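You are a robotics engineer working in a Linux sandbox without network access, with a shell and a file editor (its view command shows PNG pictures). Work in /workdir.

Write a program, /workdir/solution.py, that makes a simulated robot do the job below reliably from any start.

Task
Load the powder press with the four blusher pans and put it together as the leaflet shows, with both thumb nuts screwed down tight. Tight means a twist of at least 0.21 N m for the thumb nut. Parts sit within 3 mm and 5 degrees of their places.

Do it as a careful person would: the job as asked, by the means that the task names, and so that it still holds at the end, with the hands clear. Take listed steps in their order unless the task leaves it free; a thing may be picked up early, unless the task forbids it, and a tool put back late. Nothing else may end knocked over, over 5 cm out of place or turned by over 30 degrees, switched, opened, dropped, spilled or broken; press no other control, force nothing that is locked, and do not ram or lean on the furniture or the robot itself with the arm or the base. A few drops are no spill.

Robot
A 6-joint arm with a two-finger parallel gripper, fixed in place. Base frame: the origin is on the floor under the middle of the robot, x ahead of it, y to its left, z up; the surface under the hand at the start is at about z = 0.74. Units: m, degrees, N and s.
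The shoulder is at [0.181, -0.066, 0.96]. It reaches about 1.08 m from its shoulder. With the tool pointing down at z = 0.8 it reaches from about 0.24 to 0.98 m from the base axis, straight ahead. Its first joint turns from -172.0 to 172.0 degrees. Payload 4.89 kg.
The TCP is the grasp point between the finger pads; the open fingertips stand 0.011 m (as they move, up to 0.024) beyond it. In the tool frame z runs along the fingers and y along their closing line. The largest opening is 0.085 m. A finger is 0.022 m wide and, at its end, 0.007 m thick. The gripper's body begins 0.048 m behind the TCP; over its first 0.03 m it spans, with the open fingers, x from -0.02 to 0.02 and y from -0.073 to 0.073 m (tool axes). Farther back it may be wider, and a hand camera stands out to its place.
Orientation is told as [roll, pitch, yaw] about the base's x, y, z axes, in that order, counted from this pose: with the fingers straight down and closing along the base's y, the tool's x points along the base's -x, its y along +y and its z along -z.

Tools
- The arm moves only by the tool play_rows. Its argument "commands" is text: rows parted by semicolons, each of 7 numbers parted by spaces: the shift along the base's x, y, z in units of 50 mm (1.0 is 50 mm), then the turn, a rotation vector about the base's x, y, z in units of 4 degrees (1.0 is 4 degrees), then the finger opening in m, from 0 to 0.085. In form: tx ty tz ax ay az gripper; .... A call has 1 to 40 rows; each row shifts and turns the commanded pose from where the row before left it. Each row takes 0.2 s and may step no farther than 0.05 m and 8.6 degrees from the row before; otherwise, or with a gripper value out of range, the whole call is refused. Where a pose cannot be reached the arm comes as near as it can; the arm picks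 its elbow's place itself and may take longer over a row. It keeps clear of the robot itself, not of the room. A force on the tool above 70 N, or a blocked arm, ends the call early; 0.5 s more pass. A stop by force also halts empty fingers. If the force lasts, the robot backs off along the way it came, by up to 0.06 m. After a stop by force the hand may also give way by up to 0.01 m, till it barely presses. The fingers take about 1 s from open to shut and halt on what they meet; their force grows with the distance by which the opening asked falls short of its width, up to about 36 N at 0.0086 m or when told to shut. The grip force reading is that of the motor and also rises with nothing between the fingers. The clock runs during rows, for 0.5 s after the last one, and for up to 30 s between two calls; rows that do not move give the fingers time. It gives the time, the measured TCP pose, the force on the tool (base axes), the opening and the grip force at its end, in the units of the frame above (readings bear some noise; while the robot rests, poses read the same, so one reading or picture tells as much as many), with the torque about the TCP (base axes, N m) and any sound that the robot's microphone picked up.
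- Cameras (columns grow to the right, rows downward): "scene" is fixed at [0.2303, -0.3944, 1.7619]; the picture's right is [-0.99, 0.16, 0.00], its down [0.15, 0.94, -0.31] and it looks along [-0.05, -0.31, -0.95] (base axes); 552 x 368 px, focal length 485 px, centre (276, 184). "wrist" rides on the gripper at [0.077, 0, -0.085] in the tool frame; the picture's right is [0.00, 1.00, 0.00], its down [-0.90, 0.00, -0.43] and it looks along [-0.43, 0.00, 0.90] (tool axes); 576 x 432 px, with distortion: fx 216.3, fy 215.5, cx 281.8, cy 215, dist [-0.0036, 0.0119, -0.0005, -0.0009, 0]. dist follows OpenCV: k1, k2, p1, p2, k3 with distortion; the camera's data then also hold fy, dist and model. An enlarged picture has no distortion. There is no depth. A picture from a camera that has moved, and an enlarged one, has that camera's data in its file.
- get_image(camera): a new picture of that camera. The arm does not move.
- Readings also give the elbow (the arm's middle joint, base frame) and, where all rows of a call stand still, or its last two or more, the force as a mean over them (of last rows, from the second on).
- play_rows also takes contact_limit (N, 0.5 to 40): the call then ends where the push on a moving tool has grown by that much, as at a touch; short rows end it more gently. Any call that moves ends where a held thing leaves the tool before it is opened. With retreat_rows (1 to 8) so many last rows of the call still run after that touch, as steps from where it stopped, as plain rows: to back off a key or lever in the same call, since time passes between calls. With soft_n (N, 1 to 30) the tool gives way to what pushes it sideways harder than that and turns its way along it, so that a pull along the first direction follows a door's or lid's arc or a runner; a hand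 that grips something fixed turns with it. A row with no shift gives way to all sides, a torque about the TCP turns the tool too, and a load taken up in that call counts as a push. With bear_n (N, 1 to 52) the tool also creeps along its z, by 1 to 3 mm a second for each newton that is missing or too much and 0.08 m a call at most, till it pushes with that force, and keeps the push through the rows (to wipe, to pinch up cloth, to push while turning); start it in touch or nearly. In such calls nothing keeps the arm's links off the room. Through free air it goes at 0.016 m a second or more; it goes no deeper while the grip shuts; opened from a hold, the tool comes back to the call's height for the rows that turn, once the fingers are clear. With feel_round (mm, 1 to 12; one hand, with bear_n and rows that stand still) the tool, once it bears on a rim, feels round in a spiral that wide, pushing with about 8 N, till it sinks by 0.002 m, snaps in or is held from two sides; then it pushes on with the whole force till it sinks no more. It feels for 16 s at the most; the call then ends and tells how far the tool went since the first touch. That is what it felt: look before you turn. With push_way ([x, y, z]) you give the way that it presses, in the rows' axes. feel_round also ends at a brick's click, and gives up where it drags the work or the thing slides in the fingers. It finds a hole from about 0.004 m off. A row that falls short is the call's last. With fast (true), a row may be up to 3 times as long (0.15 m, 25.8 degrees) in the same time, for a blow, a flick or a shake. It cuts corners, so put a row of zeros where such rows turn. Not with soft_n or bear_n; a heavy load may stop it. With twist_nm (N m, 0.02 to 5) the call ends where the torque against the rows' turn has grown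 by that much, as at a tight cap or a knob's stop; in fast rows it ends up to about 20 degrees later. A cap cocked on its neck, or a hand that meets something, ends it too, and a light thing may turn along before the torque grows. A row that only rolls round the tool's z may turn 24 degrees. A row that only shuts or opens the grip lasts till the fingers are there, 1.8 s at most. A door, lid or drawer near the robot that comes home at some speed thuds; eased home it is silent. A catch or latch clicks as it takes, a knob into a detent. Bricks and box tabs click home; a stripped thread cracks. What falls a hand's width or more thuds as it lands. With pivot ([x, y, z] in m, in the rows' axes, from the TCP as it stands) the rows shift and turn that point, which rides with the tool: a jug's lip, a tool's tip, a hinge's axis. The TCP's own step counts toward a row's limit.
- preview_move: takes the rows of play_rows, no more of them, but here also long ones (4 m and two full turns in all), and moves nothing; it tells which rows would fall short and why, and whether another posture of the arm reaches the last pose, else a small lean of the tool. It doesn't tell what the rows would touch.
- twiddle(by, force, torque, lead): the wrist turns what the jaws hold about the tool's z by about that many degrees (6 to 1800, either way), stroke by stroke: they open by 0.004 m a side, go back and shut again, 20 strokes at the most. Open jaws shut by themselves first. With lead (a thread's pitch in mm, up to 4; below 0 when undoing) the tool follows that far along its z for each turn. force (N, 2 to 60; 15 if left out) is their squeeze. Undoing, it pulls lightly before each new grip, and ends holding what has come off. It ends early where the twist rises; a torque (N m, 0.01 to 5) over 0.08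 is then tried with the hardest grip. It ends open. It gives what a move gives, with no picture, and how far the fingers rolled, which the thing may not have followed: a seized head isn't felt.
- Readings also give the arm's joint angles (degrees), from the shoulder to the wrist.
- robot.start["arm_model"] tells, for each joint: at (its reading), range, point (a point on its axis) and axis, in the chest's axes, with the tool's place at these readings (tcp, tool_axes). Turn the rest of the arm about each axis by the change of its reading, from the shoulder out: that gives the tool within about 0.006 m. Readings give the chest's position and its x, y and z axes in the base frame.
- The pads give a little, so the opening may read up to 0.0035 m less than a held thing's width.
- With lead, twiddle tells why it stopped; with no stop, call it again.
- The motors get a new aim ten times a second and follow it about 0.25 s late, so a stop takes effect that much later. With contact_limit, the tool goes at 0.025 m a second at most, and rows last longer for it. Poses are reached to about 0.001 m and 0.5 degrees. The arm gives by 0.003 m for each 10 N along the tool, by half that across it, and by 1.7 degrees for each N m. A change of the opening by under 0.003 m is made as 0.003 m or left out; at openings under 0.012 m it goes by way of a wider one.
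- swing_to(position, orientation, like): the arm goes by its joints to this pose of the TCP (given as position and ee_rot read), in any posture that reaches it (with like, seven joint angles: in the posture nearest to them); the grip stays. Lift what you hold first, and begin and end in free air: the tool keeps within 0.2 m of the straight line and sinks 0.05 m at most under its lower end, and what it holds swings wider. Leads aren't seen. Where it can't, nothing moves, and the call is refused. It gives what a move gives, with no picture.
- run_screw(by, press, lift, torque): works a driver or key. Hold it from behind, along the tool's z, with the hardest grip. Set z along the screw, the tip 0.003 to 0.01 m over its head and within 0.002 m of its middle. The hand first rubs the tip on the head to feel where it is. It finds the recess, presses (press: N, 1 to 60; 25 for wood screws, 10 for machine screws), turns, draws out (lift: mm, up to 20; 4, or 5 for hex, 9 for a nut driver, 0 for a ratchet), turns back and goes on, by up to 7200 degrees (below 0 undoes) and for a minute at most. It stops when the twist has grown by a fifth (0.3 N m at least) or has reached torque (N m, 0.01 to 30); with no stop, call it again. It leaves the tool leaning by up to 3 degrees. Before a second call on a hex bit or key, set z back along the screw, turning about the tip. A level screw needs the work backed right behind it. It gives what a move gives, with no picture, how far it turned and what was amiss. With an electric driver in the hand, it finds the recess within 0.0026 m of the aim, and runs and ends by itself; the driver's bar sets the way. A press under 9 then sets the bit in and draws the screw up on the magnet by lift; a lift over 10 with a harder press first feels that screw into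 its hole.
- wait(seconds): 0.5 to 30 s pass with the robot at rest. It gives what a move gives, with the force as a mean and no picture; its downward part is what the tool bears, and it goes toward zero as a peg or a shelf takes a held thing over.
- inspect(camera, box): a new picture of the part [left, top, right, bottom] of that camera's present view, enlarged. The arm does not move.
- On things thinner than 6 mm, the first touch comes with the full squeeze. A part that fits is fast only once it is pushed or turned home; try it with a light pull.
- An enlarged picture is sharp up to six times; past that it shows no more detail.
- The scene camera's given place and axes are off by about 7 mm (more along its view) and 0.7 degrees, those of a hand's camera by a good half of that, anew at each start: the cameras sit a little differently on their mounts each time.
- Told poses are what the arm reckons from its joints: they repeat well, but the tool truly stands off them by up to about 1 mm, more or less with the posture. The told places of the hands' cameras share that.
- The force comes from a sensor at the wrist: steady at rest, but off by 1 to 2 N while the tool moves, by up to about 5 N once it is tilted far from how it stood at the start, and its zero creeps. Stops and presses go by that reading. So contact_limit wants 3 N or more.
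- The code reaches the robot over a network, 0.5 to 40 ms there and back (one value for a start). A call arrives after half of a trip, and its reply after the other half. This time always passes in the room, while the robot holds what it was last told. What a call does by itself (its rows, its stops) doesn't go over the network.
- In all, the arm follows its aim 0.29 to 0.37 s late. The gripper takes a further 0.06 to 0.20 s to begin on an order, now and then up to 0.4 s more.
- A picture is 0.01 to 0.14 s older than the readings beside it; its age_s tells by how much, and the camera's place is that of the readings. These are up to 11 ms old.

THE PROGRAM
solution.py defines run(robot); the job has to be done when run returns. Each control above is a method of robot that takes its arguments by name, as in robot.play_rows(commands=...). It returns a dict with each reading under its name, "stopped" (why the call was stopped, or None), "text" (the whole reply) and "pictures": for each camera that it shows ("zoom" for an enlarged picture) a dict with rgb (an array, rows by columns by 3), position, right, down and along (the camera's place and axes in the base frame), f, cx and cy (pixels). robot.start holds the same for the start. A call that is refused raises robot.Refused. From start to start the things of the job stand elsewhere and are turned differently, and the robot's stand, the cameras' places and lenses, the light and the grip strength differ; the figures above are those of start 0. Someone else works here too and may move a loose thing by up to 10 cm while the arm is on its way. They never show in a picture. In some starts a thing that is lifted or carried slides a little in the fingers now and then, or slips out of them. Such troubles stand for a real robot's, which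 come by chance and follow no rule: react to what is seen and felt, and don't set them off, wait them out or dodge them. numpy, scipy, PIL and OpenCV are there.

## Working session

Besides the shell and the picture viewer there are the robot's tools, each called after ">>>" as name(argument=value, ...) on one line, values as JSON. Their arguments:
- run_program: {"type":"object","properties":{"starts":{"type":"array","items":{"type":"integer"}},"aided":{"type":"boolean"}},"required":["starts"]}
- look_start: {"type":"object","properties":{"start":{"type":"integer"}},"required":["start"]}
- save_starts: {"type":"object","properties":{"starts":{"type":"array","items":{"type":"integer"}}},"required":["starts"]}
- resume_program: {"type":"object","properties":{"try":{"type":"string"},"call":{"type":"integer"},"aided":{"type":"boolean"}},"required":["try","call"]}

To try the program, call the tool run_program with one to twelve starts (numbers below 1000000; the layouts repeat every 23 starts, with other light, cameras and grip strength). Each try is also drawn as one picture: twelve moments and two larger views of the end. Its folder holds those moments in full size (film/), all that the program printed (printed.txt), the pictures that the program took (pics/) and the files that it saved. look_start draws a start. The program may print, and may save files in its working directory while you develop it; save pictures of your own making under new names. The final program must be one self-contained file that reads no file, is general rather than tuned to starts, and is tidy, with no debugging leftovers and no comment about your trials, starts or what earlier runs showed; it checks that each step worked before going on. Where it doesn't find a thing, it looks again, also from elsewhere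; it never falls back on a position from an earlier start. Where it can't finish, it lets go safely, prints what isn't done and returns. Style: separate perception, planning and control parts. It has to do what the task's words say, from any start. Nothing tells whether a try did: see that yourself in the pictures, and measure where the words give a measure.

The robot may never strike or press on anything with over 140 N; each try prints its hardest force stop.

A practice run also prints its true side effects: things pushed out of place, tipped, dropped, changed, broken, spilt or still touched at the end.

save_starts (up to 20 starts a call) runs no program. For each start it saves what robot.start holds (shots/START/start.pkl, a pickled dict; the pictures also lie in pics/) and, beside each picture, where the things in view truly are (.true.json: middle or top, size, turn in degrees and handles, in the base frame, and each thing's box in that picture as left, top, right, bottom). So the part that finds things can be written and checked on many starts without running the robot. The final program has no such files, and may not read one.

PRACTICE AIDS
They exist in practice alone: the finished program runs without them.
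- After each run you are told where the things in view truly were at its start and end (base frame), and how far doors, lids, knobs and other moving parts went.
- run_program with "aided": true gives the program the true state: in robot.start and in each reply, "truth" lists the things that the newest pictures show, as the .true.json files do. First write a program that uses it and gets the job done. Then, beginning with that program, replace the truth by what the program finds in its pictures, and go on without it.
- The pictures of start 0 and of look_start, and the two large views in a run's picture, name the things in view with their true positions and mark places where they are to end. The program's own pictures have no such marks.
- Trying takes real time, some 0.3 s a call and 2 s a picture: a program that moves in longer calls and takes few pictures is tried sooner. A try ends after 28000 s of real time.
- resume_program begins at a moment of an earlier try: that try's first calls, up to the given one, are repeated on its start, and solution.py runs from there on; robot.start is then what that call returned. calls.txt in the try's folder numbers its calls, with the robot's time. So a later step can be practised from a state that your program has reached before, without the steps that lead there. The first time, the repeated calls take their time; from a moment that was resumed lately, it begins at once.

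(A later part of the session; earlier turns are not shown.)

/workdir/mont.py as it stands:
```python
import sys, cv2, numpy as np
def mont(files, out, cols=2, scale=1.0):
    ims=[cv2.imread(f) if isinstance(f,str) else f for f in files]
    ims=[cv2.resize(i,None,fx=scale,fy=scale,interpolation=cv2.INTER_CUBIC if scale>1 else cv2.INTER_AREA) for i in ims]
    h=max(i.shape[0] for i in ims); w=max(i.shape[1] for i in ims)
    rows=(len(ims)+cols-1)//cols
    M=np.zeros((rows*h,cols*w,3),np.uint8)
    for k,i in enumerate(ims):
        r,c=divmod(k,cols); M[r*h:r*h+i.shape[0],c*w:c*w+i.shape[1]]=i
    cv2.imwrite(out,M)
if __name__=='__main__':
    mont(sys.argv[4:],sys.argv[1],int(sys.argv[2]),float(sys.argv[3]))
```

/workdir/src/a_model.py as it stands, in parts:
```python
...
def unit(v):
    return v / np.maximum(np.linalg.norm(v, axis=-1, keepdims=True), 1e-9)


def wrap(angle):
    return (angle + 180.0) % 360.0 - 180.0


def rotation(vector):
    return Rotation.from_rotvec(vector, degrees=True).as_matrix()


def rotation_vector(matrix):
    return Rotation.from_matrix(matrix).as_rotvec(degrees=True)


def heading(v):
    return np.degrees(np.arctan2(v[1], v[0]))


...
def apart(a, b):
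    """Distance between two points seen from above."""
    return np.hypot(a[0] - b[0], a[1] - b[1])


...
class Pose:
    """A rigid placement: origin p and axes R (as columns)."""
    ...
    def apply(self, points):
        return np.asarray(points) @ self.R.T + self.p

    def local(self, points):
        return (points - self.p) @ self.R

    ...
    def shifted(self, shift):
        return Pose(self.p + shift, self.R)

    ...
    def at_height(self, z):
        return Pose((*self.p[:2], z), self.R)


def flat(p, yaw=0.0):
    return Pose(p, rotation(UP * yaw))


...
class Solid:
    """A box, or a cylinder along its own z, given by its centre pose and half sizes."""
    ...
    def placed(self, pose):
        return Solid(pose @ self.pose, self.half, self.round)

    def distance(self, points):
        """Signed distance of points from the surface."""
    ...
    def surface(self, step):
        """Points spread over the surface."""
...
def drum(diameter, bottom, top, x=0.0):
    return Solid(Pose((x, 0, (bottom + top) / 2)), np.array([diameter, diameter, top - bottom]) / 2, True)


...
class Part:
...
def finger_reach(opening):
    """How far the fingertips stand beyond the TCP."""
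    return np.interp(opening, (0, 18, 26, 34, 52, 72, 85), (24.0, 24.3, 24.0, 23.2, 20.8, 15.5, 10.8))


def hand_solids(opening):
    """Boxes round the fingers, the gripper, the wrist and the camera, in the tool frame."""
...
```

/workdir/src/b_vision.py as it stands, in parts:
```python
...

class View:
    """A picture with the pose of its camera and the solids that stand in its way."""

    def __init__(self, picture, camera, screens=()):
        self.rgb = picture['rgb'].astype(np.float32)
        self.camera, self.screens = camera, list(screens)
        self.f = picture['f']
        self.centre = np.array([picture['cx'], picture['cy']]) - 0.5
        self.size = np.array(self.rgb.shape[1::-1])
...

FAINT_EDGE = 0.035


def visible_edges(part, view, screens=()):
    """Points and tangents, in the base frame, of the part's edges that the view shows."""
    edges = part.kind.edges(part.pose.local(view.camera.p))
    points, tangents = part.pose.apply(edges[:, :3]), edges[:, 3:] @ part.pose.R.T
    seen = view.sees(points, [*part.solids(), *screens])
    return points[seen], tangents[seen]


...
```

View /workdir/tmp/a.png

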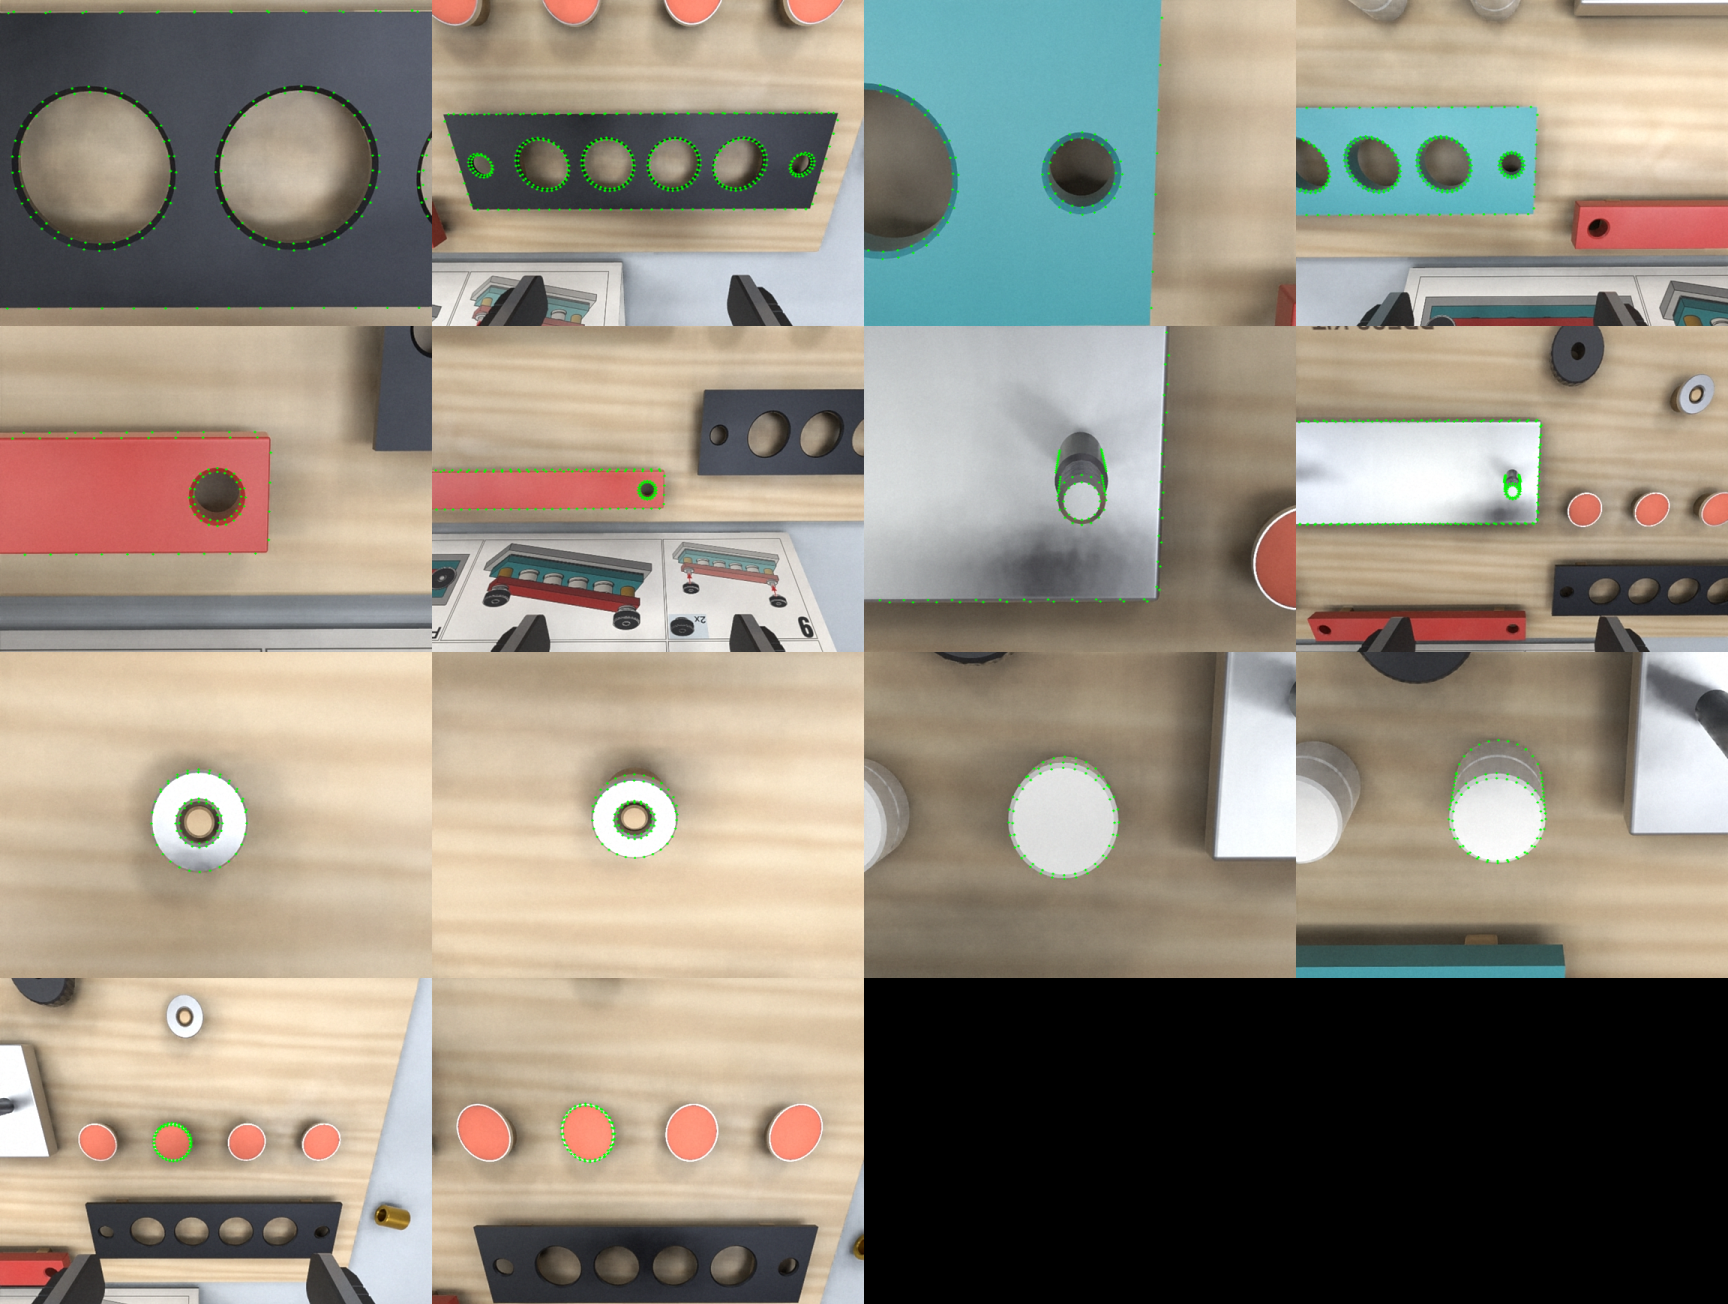

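```bash
cd /workdir/src; cat > c_plan.py <<'E'


# ======================================================================== planning

PAN_STANDS = [(x, 5.0) for x in (144.0, 196.0, 248.0, 300.0)]
WASHER_STANDS = [(-208.0, 80.0), (208.0, 80.0)]
RACKS = {NEST: (225.0, -70.0), GUIDE: (-225.0, -70.0), BAR: (0.0, -105.0)}
WORK_PLACE = (0.0, 30.0)


class Scene:
    """What is known of the bench. The board's x runs along it, its y away from the leaflet."""

    def __init__(self, board):
        self.board, self.parts = board, []

    @property
    def table(self):
        return self.board.p[2] - BOARD.height / 2

    def spot(self, x, y, height=0.0):
        """A point given along and across the board and by its height over the board's top."""
        return self.board.apply((x, y, BOARD.height / 2 + height))

    def margin(self, point):
        """How far inside the board's edge a point lies."""
        return (BOARD.solids[0].half - abs(self.board.local(point)))[:2].min()

    def ground(self, point):
        return self.table + BOARD.height * (self.margin(point) > 0)

    def furniture(self):
        """Table, board, wall and the leaflet that leans on it."""
        top = BOARD.height / 2
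        leaflet = Solid(Pose((0, -212, 140), rotation((24.5, 0, 0))), np.array([213.0, 4.0, 162.0]))
        solids = [box((-1500, 1500), (-1500, 1500), (-top - 200, -top)), BOARD.solids[0],
                  box((-1500, 1500), (-500, -255), (-top, 900)), leaflet]
        return [solid.placed(self.board) for solid in solids]

    def holders(self):
        """The pedestals and risers on which pans, washers and plates are laid out."""
        solids = [drum(20, 0, 12).placed(Pose((x, y, 0))) for x, y in PAN_STANDS]
        solids += [solid.placed(Pose((x, y, 0))) for x, y in WASHER_STANDS
                   for solid in (drum(18, 0, 12), drum(7, 12, 16))]
        solids += [box((x + dx - 6, x + dx + 6), (y - kind.width / 2 - 3, y + kind.width / 2 + 3), (0, 10))
                   for kind, (x, y) in RACKS.items() for dx in (-65, 65)]
        return [solid.placed(Pose(self.spot(0, 0), self.board.R)) for solid in solids]

    def solids(self, without=()):
        return [solid for part in self.parts if part not in without for solid in part.solids()]

    def obstacles(self, without=()):
        return self.furniture() + self.holders() + self.solids(without)

    def loose(self, kind):
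        return [part for part in self.parts if part.kind is kind and not part.fitted]


def clearance(points, solids, enough=25.0):
    """The least distance between points and solids, counted up to `enough`."""
    least = enough
    for solid in solids:
        near = points[points[:, 2] < solid.pose.p[2] + abs(solid.pose.R[2]) @ solid.half + least]
        near = near[(abs(near - solid.pose.p) < abs(solid.pose.R) @ solid.half + least).all(1)]
        if len(near):
            least = min(least, solid.distance(near).min())
    return least


def hand_points(opening, load=()):
    """Points on the hand and on what it holds, in the tool frame."""
    return np.vstack([solid.surface(np.clip(solid.half.min() * 0.6, 4, 25)) for solid in hand_solids(opening)]
                     + [solid.surface(7) for solid in load])


def stance(p, yaw, tilt=0.0, roll=0.0):
    """A tool pose; a tilt above zero leans the tool about its closing line so that the camera rises."""
    return Pose(p, Rotation.from_euler('ZYX', (yaw, tilt, roll), degrees=True).as_matrix() @ TOOL_DOWN)


def stance_angles(tool):
    return Rotation.from_matrix(tool.R @ TOOL_DOWN).as_euler('ZYX', degrees=True)


class Posture:
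    """How the arm stands for a tool pose, from the arm's link lengths."""
    SHOULDER = np.array([60.0, 0.0, 960.0])
    SIDE_STEP, WRIST_LINK, TOOL_LENGTH, FULL_STRETCH = 133.3, 99.7, 242.0, 817.0

    def __init__(self, tool):
        wrist = tool.p - self.TOOL_LENGTH * tool.z - self.SHOULDER
        self.swing = heading(wrist) - np.degrees(np.arcsin(min(self.SIDE_STEP / np.hypot(*wrist[:2]), 1)))
        side = rotation(UP * self.swing)[:, 1]
        link = unit(np.cross(tool.z, side))
        self.twist = np.degrees(np.arctan2(link @ tool.y, -link @ tool.x))
        self.slack = self.FULL_STRETCH - np.linalg.norm(wrist - self.SIDE_STEP * side - self.WRIST_LINK * link)
        self.easy = self.slack > 6 and abs(self.twist) < 162 and link[2] < 0.62


def between(start, goal, step, turn):
    """Poses from start (left out) to goal, turning the way that the last joint's range allows."""
    first, last = Posture(start), Posture(goal)
    angles = stance_angles(start)
    change = stance_angles(goal) - angles
    allowed = wrap(last.swing - first.swing) - (last.twist - first.twist)
    change[0] = allowed + wrap(change[0] - allowed)
    count = int(max(np.linalg.norm(goal.p - start.p) / step, np.linalg.norm(change) / turn)) + 1
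    return [stance(start.p + (goal.p - start.p) * k / count, *(angles + change * k / count))
            for k in range(1, count + 1)]


def along(path, step, turn):
    return [pose for start, goal in zip(path, path[1:]) for pose in between(start, goal, step, turn)]


def routes(scene, start, goal, body, without=()):
    """Clear ways from start to goal as lists of stops: low and straight ones first, then detours."""
    obstacles = scene.obstacles(without)

    def room(poses):
        return clearance(np.vstack([pose.apply(body) for pose in poses]), obstacles, 12.0)

    def over(stops):
        for rise in (0, 40, 80, 120, 160, 200):
            z = scene.table + 50 + rise
            path = [start, *(stop.at_height(max(stop.p[2], z)) for stop in (start, *stops, goal)), goal]
            path = [b for a, b in zip(path, path[1:]) if not np.allclose(a.p, b.p) or not np.allclose(a.R, b.R)]
            if not path or room(along([start, *path], 14, 7)) > wanted:
                return [path or [goal]]
        return []

    wanted = min(room([start]), room([goal])) - 1.5
    if room(along([start, goal], 14, 7)) > wanted:
        yield [goal]
    else:
        yield from over([])
    for x, y in ((0, 30), (100, -20), (-100, -20)):
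        hub = scene.spot(x, y, min(start.p[2], goal.p[2]) - scene.table)
        yield from over([Pose(hub, start.R), Pose(hub, goal.R)])


def viewpoints(target, R, distance):
    """Tool poses with the axes R from which the hand camera sees the target, the most square first."""
    for ahead, aside in ((0, 0), (13, 0), (25, 0), (-10, 0), (10, 25), (10, -25), (22, 35), (22, -35)):
        ray = R @ unit(np.array([-np.tan(np.radians(ahead)), np.tan(np.radians(aside)), 1.0]))
        yield Pose(target - distance * ray - R @ CAMERA_MOUNT.p, R)


@dataclass
class Grip:
    """A way to take a part; `rest` is how it is to be set down first, if it can't go straight in."""
    tool: Pose
    width: float
    cost: float
    rest: np.ndarray = None
    opening: float = 0.0


TILTS = (0, 4, 8, 12, 18, 24, 30, 40, 50, 60, -4, -8, -12, -18, -24, -30)
TIP_GAP = 1.8
FLIP = Pose(R=rotation((180, 0, 0)))


def grip_options(part, floor):
    """Every way to take a part that rests over a floor of the given height."""
    kind, pose = part.kind, part.pose
    if part.lying:
        across = unit(np.cross(UP, pose.z))
        frame, half = Pose(pose.p, np.array([pose.z, across, np.cross(pose.z, across)]).T), kind.width / 2
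        depth, yaws = half + 5, range(0, 360, 90)
    else:
        frame, half = pose if pose.z[2] > 0 else pose @ FLIP, kind.height / 2
        depth, yaws = kind.depth if part.upright else half + 5, range(0, 360, 15 if kind.round else 180)
    gap = TIP_GAP if kind.height > 6 else 0.2

    def take(yaw, tilt, forward, cost, rest=None, width=kind.width):
        corner = FINGER_HALF * abs(np.sin(np.radians(tilt)))
        tip = stance((forward, 0, max(half - depth, floor - pose.p[2] + gap + corner)), 0, tilt)
        tool = frame @ flat((0, 0, 0), yaw) @ tip.shifted(-tip.z * finger_reach(width))
        return Grip(tool, width, cost, rest)

    for yaw, tilt in itertools.product(yaws, TILTS):
        lean, side = abs(tilt), np.sign(tilt)
        forward = -4 * np.sin(np.radians(tilt))
        if not kind.round:
            if -12 <= tilt <= 30:
                yield from (take(yaw, tilt, shift, lean / 4 + abs(shift) / 15) for shift in (0, -20, 20, -40, 40))
        elif part.upright:
            direct = lean <= (0 if kind is NUT else 12)
            yield take(yaw, tilt, 0 if direct else forward, lean / 4 + 8 * (not direct), None if direct else EYE)
        else:
            lengthwise = part.lying and yaw % 180 != 0
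            toward_top = side * np.cos(np.radians(yaw)) > 0
            if lean >= 24 and tilt not in (24, 30, 40) and not lengthwise and (
                    toward_top or kind.either_way or not part.lying):
                length = (kind.height if part.lying else kind.width) / 2
                along_it = max(TIP_GAP + FINGER_HALF * np.cos(np.radians(tilt)) - length, -1.0)
                quarter = frame.R @ rotation(UP * yaw) @ rotation((0, -90 * side, 0))
                yield take(yaw, tilt, side * along_it, abs(lean - (60 if tilt > 0 else 30)) / 4 + (tilt > 0),
                           rotation(UP * -yaw) @ rotation(UP * yaw) @ rotation((0, -90 * side, 0))
                           @ rotation(UP * -yaw) @ frame.R.T @ pose.R)
            if part.lying:
                yield take(yaw, tilt, forward, 20 + lean / 4, frame.R.T @ pose.R,
                           kind.height if lengthwise else kind.width)
E
python3 - <<'E'
import re
s=open('/workdir/src/c_plan.py').read()
s=s.replace("""                quarter = frame.R @ rotation(UP * yaw) @ rotation((0, -90 * side, 0))
                yield take(yaw, tilt, side * along_it, abs(lean - (60 if tilt > 0 else 30)) / 4 + (tilt > 0),
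                           rotation(UP * -yaw) @ rotation(UP * yaw) @ rotation((0, -90 * side, 0))
                           @ rotation(UP * -yaw) @ frame.R.T @ pose.R)
""","""                rest = rotation((0, -90 * side, 0)) @ rotation(UP * -yaw) @ frame.R.T @ pose.R
                yield take(yaw, tilt, side * along_it, abs(lean - (60 if tilt > 0 else 30)) / 4 + (tilt > 0), rest)
""")
s+='''

def grips(scene, part, handy):
    """The ways to take a part that leave the hand room, best first; `handy` is the yaw preferred."""
    obstacles = scene.obstacles(without=[part])
    options = []
    for grip in grip_options(part, scene.ground(part.pose.p)):
        posture = Posture(grip.tool)
        if posture.easy and Posture(grip.tool.shifted(UP * 30 - grip.tool.z * 30)).easy:
            grip.cost += abs(wrap(stance_angles(grip.tool)[0] - handy)) / 120 + max(0, 20 - posture.slack) / 10
            options.append(grip)
    options.sort(key=lambda grip: grip.cost)
    for play, wanted in ((14, 4.0), (8, 1.5)):
        for grip in options:
            grip.opening = min(grip.width + play, 85)
            body = grip.tool.apply(hand_points(grip.opening))
            if clearance(body + UP * wanted, obstacles) > wanted:
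                yield grip
'''
open('/workdir/src/c_plan.py','w').write(s)
E
cat > d_arm.py <<'E'


# ======================================================================== control

class Trouble(Exception):
    """A step went wrong."""


class Dropped(Trouble):
    """The part is no longer between the fingers."""


class Arm:
    """Moves the arm and takes pictures. `aim` tracks the pose that the rows have commanded so far."""

    def __init__(self, robot):
        self.robot, self.mount = robot, CAMERA_MOUNT
        self.read(robot.start)
        self.aim, self.opening = self.pose, min(self.width, 85.0)

    def read(self, reply):
        turned = Rotation.from_euler('xyz', reply['ee_rot'], degrees=True).as_matrix()
        self.pose = Pose(1000 * np.array(reply['position']), turned @ TOOL_DOWN)
        self.width = 1000 * reply['width']
        self.force = np.array(reply['contact_force'], float)
        self.stopped = reply.get('stopped')
        return reply

    def rows(self, poses):
        return [' '.join('%.5f' % v for v in (*(b.p - a.p) / 50, *rotation_vector(b.R @ a.R.T) / 4,
                                              self.opening / 1000))
                for a, b in zip([self.aim, *poses], poses)]

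    def reaches(self, path):
        """Whether the arm can follow the path without meeting its limits or itself."""
        rows = self.rows(along([self.aim, *path], 120, 30))
        try:
            return 'every row is in reach' in self.robot.preview_move(commands=';'.join(rows))['text']
        except self.robot.Refused:
            return False

    def play(self, poses, **guards):
        """Run through the poses; returns whether the arm got to the last."""
        for first in range(0, len(poses), 40):
            part = poses[first:first + 40]
            reply = self.read(self.robot.play_rows(commands=';'.join(self.rows(part)), **guards))
            if self.stopped or 'out of reach' in reply['text']:
                self.aim = self.pose
                if 'left the tool' in reply['text']:
                    raise Dropped('the part slipped out')
                return False
            self.aim = part[-1]
        return True

    def move(self, goal, step=45.0, rest=0):
        """A straight move through free air."""
        if not self.play(between(self.aim, goal, step, 8.0) + [goal] * rest):
            raise Trouble('the arm was stopped: %s' % (self.stopped or 'out of reach'))
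        error = self.pose.p - goal.p
        self.aim = goal.shifted(0.3 * error).turned(0.3 * rotation_vector(self.pose.R @ goal.R.T))

    def follow(self, path, rest=0):
        for stop in path:
            self.move(stop, rest=rest * (stop is path[-1]))

    def creep(self, goal, force, step=4.0):
        """A slow move that ends at a touch; returns whether it touched."""
        return not self.play(between(self.aim, goal, step, 1.0), contact_limit=force)

    def fingers(self, opening):
        self.opening = float(np.clip(opening, 0, 85))
        self.play([self.aim] * 2)

    def picture(self, window):
        """An enlarged picture of a window of the hand camera's view."""
        picture = self.robot.inspect(camera='wrist', box=[int(edge) for edge in window])['pictures']['zoom']
        tool = Pose(self.pose.p, camera_axes(picture) @ CAMERA_MOUNT.R.T)
        view = View(picture, tool @ self.mount, [solid.placed(tool) for solid in hand_solids(self.width)[:8]])
        view.tool = tool
        return view

    def picture_of(self, points, margin):
        """A picture that is just wide enough for the points and a margin round them."""
        q = (self.pose @ self.mount).local(points)
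        depth = np.maximum(q[:, 2:], 30.0)
        uv, spare = WRIST_CENTRE + WRIST_FOCAL * q[:, :2] / depth, WRIST_FOCAL * margin / depth
        low, high = np.clip((uv - spare).min(0), 0, WRIST_SIZE), np.clip((uv + spare).max(0), 0, WRIST_SIZE)
        half = np.maximum((high - low) / 2, 60)
        middle = np.clip((low + high) / 2, half, WRIST_SIZE - half)
        return self.picture((*(middle - half), *(middle + half)))

    def overview(self, window=None):
        """A picture from the fixed camera."""
        if window is None:
            picture = self.robot.get_image(camera='scene')['pictures']['scene']
        else:
            picture = self.robot.inspect(camera='scene', box=[int(edge) for edge in window])['pictures']['zoom']
        return View(picture, Pose(1000 * np.array(picture['position']), camera_axes(picture)))
E
python3 - <<'E'
s=open('/workdir/src/b_vision.py').read()
s=s.replace('''class View:''','''WRIST_SIZE, WRIST_CENTRE, WRIST_FOCAL = np.array([576, 432]), np.array([282, 215]), 216.0
FAINT_EDGE = 0.035


def camera_axes(picture):
    return Rotation.from_matrix(np.array([picture[axis] for axis in ('right', 'down', 'along')]).T).as_matrix()


class View:''').replace('''

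FAINT_EDGE = 0.035


def visible''','''

def visible''')
open('/workdir/src/b_vision.py','w').write(s)
E
cd ..; cat > build.sh <<'E'
#!/bin/bash
# build.sh [driver.py]: concatenates the sources (and a development driver) into solution.py
cd /workdir; cat src/[a-e]_*.py "$@" > solution.py; python3 -m py_compile solution.py
E
chmod +x build.sh; python3 - <<'E'
import pickle,numpy as np
exec(open('/workdir/dv.py').read())
for s in range(12):
    st=pickle.load(open(f'/workdir/shots/{s}/start.pkl','rb'))
    class Rb: start=st
    a=Arm(Rb); P=Posture(a.pose)
    print(s,st['chest position'],st['arm_model']['point'][0],st['joint angles'][0],st['joint angles'][6],round(P.swing,1),round(P.twist,1),round(P.slack))
print(st.keys())
E
```

```text
0 [-0.0001, 0.0001, 0.9599] [0.06, 0.0, 0.0] -118.5 -118.5 -118.5 -118.5 50
1 [0.0, -0.0001, 0.9598] [0.06, 0.0, 0.0] -66.8 -66.9 -66.7 -66.8 264
2 [0.0, -0.0001, 0.96] [0.06, 0.0, 0.0] -78.2 -78.3 -78.1 -78.2 410
3 [0.0001, 0.0, 0.9599] [0.06, 0.0, 0.0] 87.9 87.8 88.0 88.0 320
4 [-0.0001, -0.0002, 0.9601] [0.06, 0.0, 0.0] -49.0 -49.0 -49.0 -49.0 250
5 [0.0001, -0.0, 0.9601] [0.06, 0.0, 0.0] -51.0 -51.1 -51.0 -51.0 272
6 [-0.0001, -0.0001, 0.96] [0.06, 0.0, 0.0] -66.8 -66.9 -66.7 -66.8 364
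7 [0.0, -0.0001, 0.96] [0.06, 0.0, 0.0] -60.6 -60.6 -60.4 -60.4 406
8 [0.0, 0.0001, 0.9601] [0.06, 0.0, 0.0] -59.1 -59.1 -59.0 -59.0 298
9 [-0.0002, -0.0, 0.96] [0.06, 0.0, 0.0] -61.1 -61.2 -61.0 -61.0 378
10 [0.0001, 0.0001, 0.9599] [0.06, 0.0, 0.0] -82.4 -82.4 -82.3 -82.3 264
11 [-0.0001, -0.0, 0.96] [0.06, 0.0, 0.0] -69.5 -69.7 -69.4 -69.6 348
dict_keys(['stopped', 'text', 't', 'position', 'ee_rot', 'contact_force', 'torque', 'width', 'grip_force', 'joint angles', 'elbow', 'chest position', 'chest axes', 'pictures', 'arm_model'])
```

```bash
cd /workdir; cat > src/e_job.py <<'E'


# ======================================================================== the job

class Job:
    def __init__(self, robot):
        self.arm = Arm(robot)
        self.scene = None
        self.held = None        # the part in the fingers, with its pose in the tool frame

    # ------------------------------------------------------------ getting about

    def body(self):
        return hand_points(self.arm.opening, self.held.solids() if self.held else ())

    def route(self, goal, then=()):
        """A clear way to the goal that the arm can follow, and go on from to further poses."""
        body = self.body()
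        if Posture(goal).easy and clearance(goal.apply(body), self.scene.obstacles()) > 3:
            for path in routes(self.scene, self.arm.aim, goal, body):
                if self.arm.reaches([*path, *then]):
                    return path
        return None

    def go(self, goals, rest=0):
        """Go to the first of the goals that can be reached; returns it, or None."""
        for goal in goals:
            path = self.route(goal)
            if path:
                self.arm.follow(path, rest)
                return goal
        return None
E
cat > devkit.py <<'E'


# ---------------------------------------------------------------- development only
import pickle, time
np.set_printoptions(precision=2, suppress=True, linewidth=170)
KINDS = {k.name: k for k in (BASE, NEST, GUIDE, BAR, PAN, PUNCH, SLEEVE, WASHER, NUT)}
SHOTS = []
TAG = ['']
class Spy:
    def __init__(s, r): s.r = r; s.start = r.start; s.Refused = r.Refused; s.last = r.start; s.truth = r.start.get('truth', []); s.n = 0; s.npre = 0
    def __getattr__(s, name):
        def call(**kw):
            o = getattr(s.r, name)(**kw); s.n += 1; s.npre += name == 'preview_move'
            if 'position' in o: s.last = o
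            if o.get('truth'): s.truth = o['truth']
            for cam, pic in (o.get('pictures') or {}).items():
                SHOTS.append(dict(c=pic, cam=kw.get('camera'), tag=TAG[0], p=np.array(s.last['position']), e=s.last['ee_rot'], w=s.last['width'], truth=o.get('truth'), n=s.n))
            return o
        return call
def true_part(t):
    k = KINDS[t['name']]; p = np.array(t['centre']) * 1000
    if k is BASE: p[2] = t['foot_top_z'][1] * 1000 - 73
    R = rotation(UP * t['yaw'])
    if t['tilt'] > 45: R = R @ rotation((0, 90, 0))
    return Part(k, Pose(p, R))
def true_scene(truth):
    T = {t['name']: np.array(t['centre']) * 1000 for t in truth}
    ex = unit((T['nest plate'] - T['guide plate']) * (1, 1, 0)); f = flat((T['nest plate'] + T['guide plate']) / 2, heading(ex))
    sc = Scene(f.shifted(f.y * 70).at_height(744.5)); sc.parts = [true_part(t) for t in truth if t['name'] in KINDS]
    return sc
E
cat > drv1.py <<'E'

def run(robot):
    t0 = time.time(); print('wall', t0)
    r = Spy(robot); j = Job(r); a = j.arm; sc = j.scene = true_scene(robot.start['truth'])
    yaw0 = heading(sc.board.x)
    try:
        TAG[0] = 'scene'; a.overview()
        for x in (0, 264):
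            for y in (0, 176): a.overview((x, y, x + 288, y + 192))
        for x in (-130, 130):
            g = j.go((stance(sc.spot(x + dx, 20, h), yaw0 - 90) for h in (330, 280, 230) for dx in (0, 50, -50, 100, -100)), rest=1)
            print('survey', x, g and sc.board.local(g.p), r.npre)
            TAG[0] = 'survey'; a.picture((0, 0, 576, 300))
            for u in (0, 184, 368):
                for v in (0, 130): TAG[0] = 'tile'; a.picture((u, v, u + 208, v + 156))
            for t in r.truth:
                pass
        for s in SHOTS:
            for t in s['truth'] or []:
                if t['name'] in KINDS and not any(p.kind.name == t['name'] and apart(p.pose.p, np.array(t['centre']) * 1000) < 8 for p in sc.parts): sc.parts.append(true_part(t))
        guide = sc.loose(GUIDE)[0]; TAG[0] = 'cal'
        for yaw, tilt, roll, d in ((-90, 0, 0, 250), (-90, 22, 0, 180), (-90, -15, 0, 190), (-50, 0, 18, 180), (0, 0, 0, 170), (0, 0, -18, 180), (0, 22, 0, 200), (60, 0, 0, 180), (-130, 0, -18, 180), (-180, 0, 0, 170), (-180, 15, 15, 200)):
            g = j.go(viewpoints(guide.pose.p, stance((0, 0, 0), yaw0 + yaw, tilt, roll).R, d), rest=1)
            if g: a.picture_of(guide.pose.apply(guide.kind.marks[:, :3]), 12)
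            print('cal', yaw, tilt, roll, g is not None and (a.pose.p - g.p), r.npre)
        for part in sorted(sc.parts, key=lambda p: sc.board.local(p.pose.p)[0]):
            t = time.time(); n = r.npre
            for grip in grips(sc, part, yaw0):
                hover = grip.tool.shifted(-grip.tool.z * 55)
                if j.route(hover, [grip.tool]): break
            else:
                print('NO GRIP', part.kind.name, part.pose.p, r.npre - n); continue
            P = Posture(grip.tool)
            print('%-12s' % part.kind.name, sc.board.local(part.pose.p)[:2].round(), 'lying' * int(part.lying), stance_angles(grip.tool).round(), 'cost %.1f slack %d j1 %d' % (grip.cost, P.slack, P.swing), grip.rest is not None, grip.width, grip.opening, 'pre', r.npre - n, '%.1fs' % (time.time() - t))
            if part.kind in (PAN, WASHER) and grip.cost < .9 and sc.board.local(part.pose.p)[0] < 280: continue
            pts = part.pose.apply(part.kind.marks[:, :3])
            TAG[0] = 'top ' + part.kind.name
            if j.go(viewpoints(part.pose.p, grip.tool.R, 170), rest=1): a.picture_of(pts, 22)
            else: print('  no top view')
            TAG[0] = 'hover ' + part.kind.name
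            if j.go([hover], rest=1): a.picture_of(pts, 15); print('   err', a.pose.p - hover.p, rotation_vector(a.pose.R @ hover.R.T))
    finally:
        pickle.dump(SHOTS, open('shots.pkl', 'wb')); print('wall', time.time(), time.time() - t0, r.last['t'])
E
./build.sh devkit.py drv1.py
```

```text
(no output)
```

>>> run_program(starts=[0,7], aided=true)

```text
start 0: the program ran to its end; ended at 94 s after 760 calls; force stops 0; side effects: none; picture: runs/010_start0/film.png
truly, at the start (base frame, m): press base middle [0.18, -0.707, 0.789], turned 180.0 degrees; nest plate middle [0.405, -0.807, 0.761], turned 180.0 degrees; guide plate middle [-0.045, -0.807, 0.765], turned 180.0 degrees; pressure bar middle [0.18, -0.842, 0.765], turned 180.0 degrees; blusher pan middle [0.48, -0.732, 0.764], turned 180.0 degrees; punch middle [0.075, -0.616, 0.764], turned 135.0 degrees; blusher pan middle [0.428, -0.732, 0.764], turned 180.0 degrees; punch middle [-0.136, -0.571, 0.755], turned -16.0 degrees; blusher pan middle [0.376, -0.732, 0.764], turned 180.0 degrees; punch middle [-0.016, -0.732, 0.764], turned 180.0 degrees; blusher pan middle [0.324, -0.732, 0.764], turned 180.0 degrees; punch middle [0.036, -0.732, 0.764], turned 180.0 degrees; stop sleeve middle [0.556, -0.801, 0.749], turned 76.0 degrees; thick washer middle [0.388, -0.657, 0.763], turned 180.0 degrees; stop sleeve middle [-0.003, -0.613, 0.759], turned 36.0 degrees; thick washer middle [-0.028, -0.657, 0.763], turned 180.0 degrees
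truly, at the end (base frame, m): press base middle [0.18, -0.707, 0.789], turned 180.0 degrees; nest plate middle [0.405, -0.807, 0.761], turned 180.0 degrees; guide plate middle [-0.045, -0.807, 0.765], turned 180.0 degrees; pressure bar middle [0.18, -0.842, 0.765], turned 180.0 degrees; blusher pan middle [0.48, -0.732, 0.764], turned 180.0 degrees; punch middle [0.075, -0.616, 0.764], turned 135.0 degrees; blusher pan middle [0.428, -0.732, 0.764], turned 180.0 degrees; punch middle [-0.136, -0.571, 0.755], turned -16.0 degrees; blusher pan middle [0.376, -0.732, 0.764], turned 180.0 degrees; punch middle [-0.016, -0.732, 0.764], turned 180.0 degrees; blusher pan middle [0.324, -0.732, 0.764], turned 180.0 degrees; punch middle [0.036, -0.732, 0.764], turned 180.0 degrees; stop sleeve middle [0.556, -0.801, 0.749], turned 76.0 degrees; thick washer middle [0.388, -0.657, 0.763], turned 180.0 degrees; stop sleeve middle [-0.003, -0.613, 0.759], turned 36.0 degrees; thick washer middle [-0.028, -0.657, 0.763], turned 180.0 degrees
wall 1798640180.0819001
survey -130 [-130.    20.   334.5] 2
survey 130 [130.   20.  334.5] 3
cal -90 0 0 [-0.5  0.5 -0.4] 4
cal -90 22 0 False 4
cal -90 -15 0 [-0.3  -0.5  -0.15] 5
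cal -50 0 18 [-0.6   0.23 -0.01] 6
cal 0 0 0 [0.  0.  0.4] 7
cal 0 0 -18 [0.1  0.14 0.05] 8
cal 0 22 0 [ 0.03  0.3  -0.08] 9
cal 60 0 0 [0.65 0.67 0.21] 10
cal -130 0 -18 [ 0.1  -0.47 -0.61] 11
cal -180 0 0 [-0.4 -0.3 -0.5] 12
cal -180 15 15 [-0.67 -0.16 -0.17] 13
punch        [-316.  166.]  [-31.  18.   0.] cost 12.8 slack 302 j1 -113 True 24.7 38.7 pre 621 104.2s
   err [0.52 0.24 0.12] [-0.  -0.  -0.1]
guide plate  [-225.  -70.]  [-0.  0.  0.] cost 0.0 slack 110 j1 -106 False 52.0 66.0 pre 1 0.1s
   err [ 0.4  0.  -0.6] [0.  0.1 0. ]
thick washer [-208.   80.]  [-0.  0.  0.] cost 0.0 slack 263 j1 -109 False 22.0 36.0 pre 1 0.1s
punch        [-196.    5.]  [-0.  0.  0.] cost 0.0 slack 188 j1 -106 False 24.7 38.7 pre 1 0.1s
   err [-0.2  -0.8   0.05] [ 0.   0.1 -0.1]
stop sleeve  [-183.  124.]  [6. 0. 0.] cost 0.0 slack 311 j1 -108 False 18.0 32.0 pre 1 0.1s
   err [-0.2 -0.5  0.1] [-0.19 -0.12 -0.  ]
punch        [-144.    5.]  [-0.  0.  0.] cost 0.0 slack 192 j1 -102 False 24.7 38.7 pre 1 0.1s
   err [-0.1   0.3  -0.25] [-0.1 -0.   0.1]
punch        [-105.  121.]  [-0.  0.  0.] cost 0.0 slack 309 j1 -101 False 24.7 38.7 pre 1 0.1s
   err [-0.4  -0.2   0.25] [-0.1 -0.   0.1]
press base   [ 0. 30.]  [-0.  0.  0.] cost 0.0 slack 210 j1 -91 False 72.0 85 pre 1 0.1s
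   err [-0.6  0.4  0.6] [-0.1 -0.   0.1]
pressure bar [   0. -105.]  [-0.  0.  0.] cost 0.0 slack 73 j1 -90 False 26.0 40.0 pre 1 0.1s
   err [-0.2 -0.1  0.3] [ 0.2 -0.2  0. ]
blusher pan  [144.   5.]  [-0.  0.  0.] cost 0.0 slack 146 j1 -80 False 26.2 40.2 pre 1 0.2s
blusher pan  [196.   5.]  [-0.  0.  0.] cost 0.0 slack 127 j1 -76 False 26.2 40.2 pre 1 0.1s
thick washer [208.  80.]  [-0.  0.  0.] cost 0.0 slack 191 j1 -73 False 22.0 36.0 pre 1 0.2s
nest plate   [225. -70.]  [-0.  0.  0.] cost 0.0 slack 46 j1 -75 False 52.0 66.0 pre 1 0.1s
   err [ 0.7 -0.2 -0.7] [ 0.2 -0.   0. ]
blusher pan  [248.   5.]  [-0.  0.  0.] cost 0.0 slack 105 j1 -72 False 26.2 40.2 pre 1 0.1s
blusher pan  [300.   5.]  [-0.  0.  0.] cost 0.0 slack 80 j1 -69 False 26.2 40.2 pre 1 0.1s
   err [ 0.1  -0.3   0.27] [ 0.1 -0.1  0. ]
stop sleeve  [376. -64.] lying [-104.  -30.    0.] cost 0.9 slack 65 j1 -60 True 18.0 32.0 pre 1 0.1s
   err [-0.21  0.04  0.12] [0.02 0.08 0.15]
wall 1798640341.4046416 161.32274174690247 93.9

start 7: the program ran to its end; ended at 94 s after 152 calls; force stops 0; side effects: none; picture: runs/010_start7/film.png
truly, at the start (base frame, m): press base middle [0.28, -0.757, 0.789], turned 180.0 degrees; nest plate middle [0.505, -0.857, 0.761], turned 180.0 degrees; guide plate middle [0.055, -0.857, 0.765], turned 180.0 degrees; pressure bar middle [0.28, -0.892, 0.765], turned 180.0 degrees; blusher pan middle [0.58, -0.782, 0.764], turned 180.0 degrees; punch middle [-0.087, -0.736, 0.755], turned 3.0 degrees; blusher pan middle [0.528, -0.782, 0.764], turned 180.0 degrees; punch middle [0.249, -0.668, 0.764], turned -105.0 degrees; blusher pan middle [0.476, -0.782, 0.764], turned 180.0 degrees; punch middle [0.073, -0.754, 0.764], turned 153.0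 degrees; blusher pan middle [0.424, -0.782, 0.764], turned 180.0 degrees; punch middle [0.13, -0.767, 0.764], turned 97.0 degrees; stop sleeve middle [0.49, -0.586, 0.75], turned 152.0 degrees; thick washer middle [0.488, -0.707, 0.763], turned 180.0 degrees; stop sleeve middle [0.019, -0.783, 0.759], turned 87.0 degrees; thick washer middle [0.072, -0.707, 0.763], turned 180.0 degrees
truly, at the end (base frame, m): press base middle [0.28, -0.757, 0.789], turned 180.0 degrees; nest plate middle [0.505, -0.857, 0.761], turned 180.0 degrees; guide plate middle [0.055, -0.857, 0.765], turned 180.0 degrees; pressure bar middle [0.28, -0.892, 0.765], turned 180.0 degrees; blusher pan middle [0.58, -0.782, 0.764], turned 180.0 degrees; punch middle [-0.087, -0.736, 0.755], turned 3.0 degrees; blusher pan middle [0.528, -0.782, 0.764], turned 180.0 degrees; punch middle [0.249, -0.668, 0.764], turned -105.0 degrees; blusher pan middle [0.476, -0.782, 0.764], turned 180.0 degrees; punch middle [0.073, -0.754, 0.764], turned 153.0 degrees; blusher pan middle [0.424, -0.782, 0.764], turned 180.0 degrees; punch middle [0.13, -0.767, 0.764], turned 97.0 degrees; thick washer middle [0.488, -0.707, 0.763], turned 180.0 degrees; stop sleeve middle [0.019, -0.783, 0.759], turned 87.0 degrees; thick washer middle [0.072, -0.707, 0.763], turned 180.0 degrees; thumb nut middle [0.435, -0.702, 0.758], turned 180.0 degrees
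wall 1798640180.1080155
survey -130 [-130.    20.   334.5] 1
survey 130 [ 80.   20.  334.5] 2
cal -90 0 0 [ 0.6  -0.44  0.11] 3
cal -90 22 0 False 3
cal -90 -15 0 [-0.1   0.    0.65] 4
cal -50 0 18 [-0.24  0.56  0.52] 5
cal 0 0 0 [-0.5 -0.2 -0.5] 6
cal 0 0 -18 [ 0.2   0.04 -0.05] 7
cal 0 22 0 [ 1.03 -0.2  -0.68] 8
cal 60 0 0 [ 0.4  -0.58  0.3 ] 9
cal -130 0 -18 [ 0.04 -0.44  0.72] 10
cal -180 0 0 [ 0.2  0.1 -0.2] 11
cal -180 15 15 [-0.67 -0.26  0.43] 12
punch        [-367.   51.]  [3. 0. 0.] cost 0.0 slack 174 j1 -111 False 24.7 38.7 pre 1 0.2s
   err [0.1  0.1  0.45] [-0.1  -0.01 -0.2 ]
stop sleeve  [-261.    4.]  [-3.  0.  0.] cost 0.0 slack 141 j1 -102 False 18.0 32.0 pre 1 0.2s
   err [0.1 0.6 0.7] [-0.1  -0.09  0.2 ]
guide plate  [-225.  -70.]  [-0.  0.  0.] cost 0.0 slack 67 j1 -99 False 52.0 66.0 pre 1 0.1s
   err [0.3 0.  0.1] [ 0.   0.  -0.3]
thick washer [-208.   80.]  [-0.  0.  0.] cost 0.0 slack 218 j1 -99 False 22.0 36.0 pre 1 0.2s
punch        [-207.   33.]  [3. 0. 0.] cost 0.0 slack 170 j1 -99 False 24.7 38.7 pre 1 0.2s
   err [-0.4   0.3  -0.25] [ 0.21 -0.19 -0.1 ]
punch        [-150.   20.]  [7. 0. 0.] cost 0.1 slack 154 j1 -94 False 24.7 38.7 pre 1 0.2s
   err [0.8  1.1  0.05] [-0.02  0.2   0.1 ]
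punch        [-31. 119.]  [0. 0. 0.] cost 0.0 slack 230 j1 -85 False 24.7 38.7 pre 1 0.2s
   err [-0.2   0.2   0.05] [-0.  -0.1 -0.2]
press base   [ 0. 30.]  [-0.  0.  0.] cost 0.0 slack 137 j1 -83 False 72.0 85 pre 1 0.1s
   err [-0.3  0.   0. ] [ 0.  -0.1  0.3]
pressure bar [   0. -105.]  [-0. -4. -0.] cost 3.0 slack 13 j1 -86 False 26.0 40.0 pre 1 0.1s
   err [ 0.01 -0.1   0.09] [-0.   0.   0.1]
blusher pan  [144.   5.]  [-0.  0.  0.] cost 0.0 slack 61 j1 -73 False 26.2 40.2 pre 1 0.2s
blusher pan  [196.   5.]  [-0.  0.  0.] cost 0.0 slack 38 j1 -70 False 26.2 40.2 pre 1 0.1s
thick washer [208.  80.]  [-0.  0.  0.] cost 0.0 slack 97 j1 -68 False 22.0 36.0 pre 1 0.2s
stop sleeve  [210. 201.]  [2. 0. 0.] cost 0.0 slack 199 j1 -64 False 18.0 32.0 pre 1 0.2s
   err [ 0.2 -0.4  0.2] [ 0.  0. -0.]
nest plate   [225. -70.]  [180.  30.   0.] cost 9.7 slack 13 j1 -78 False 52.0 66.0 pre 2 0.2s
   err [0.5  0.1  0.06] [-0.   0.1  0.2]
blusher pan  [248.   5.]  [-0. -4. -0.] cost 1.0 slack 22 j1 -68 False 26.2 40.2 pre 2 0.3s
   err [0.51 0.8  0.36] [0.1  0.1  0.01]
blusher pan  [300.   5.]  [-45.  -8.  -0.] cost 2.4 slack 21 j1 -65 False 26.2 40.2 pre 1 0.1s
   err [ 0.17  0.83 -0.66] [ 0.07 -0.07 -0.09]
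wall 1798640245.4427383 65.33472323417664 94.4
```

```bash
cd /workdir; cat >> devkit.py <<'E'
_log = open('log.txt', 'w', buffering=1) if __name__ != '__main__' else None
_print = print
def print(*a, **k): _print(*a, **k, file=_log)
E
python3 - <<'E'
s=open('drv1.py').read()
s=s.replace("""            for grip in grips(sc, part, yaw0):
                hover = grip.tool.shifted(-grip.tool.z * 55)
                if j.route(hover, [grip.tool]): break
""","""            refused = []
            for grip in grips(sc, part, yaw0):
                hover = grip.tool.shifted(-grip.tool.z * 55); P = Posture(grip.tool)
                if any(abs(P.swing - q.swing) < 1.2 and abs(P.slack - q.slack) < 20 and P.slack > 40 for q in refused): continue
                if j.route(hover, [grip.tool.shifted(s) for s in ((8, 0, 0), (-8, 0, 0))]): break
                refused.append(P)
""")
open('drv1.py','w').write(s)
E
./build.sh devkit.py drv1.py
```

```text
(no output)
```

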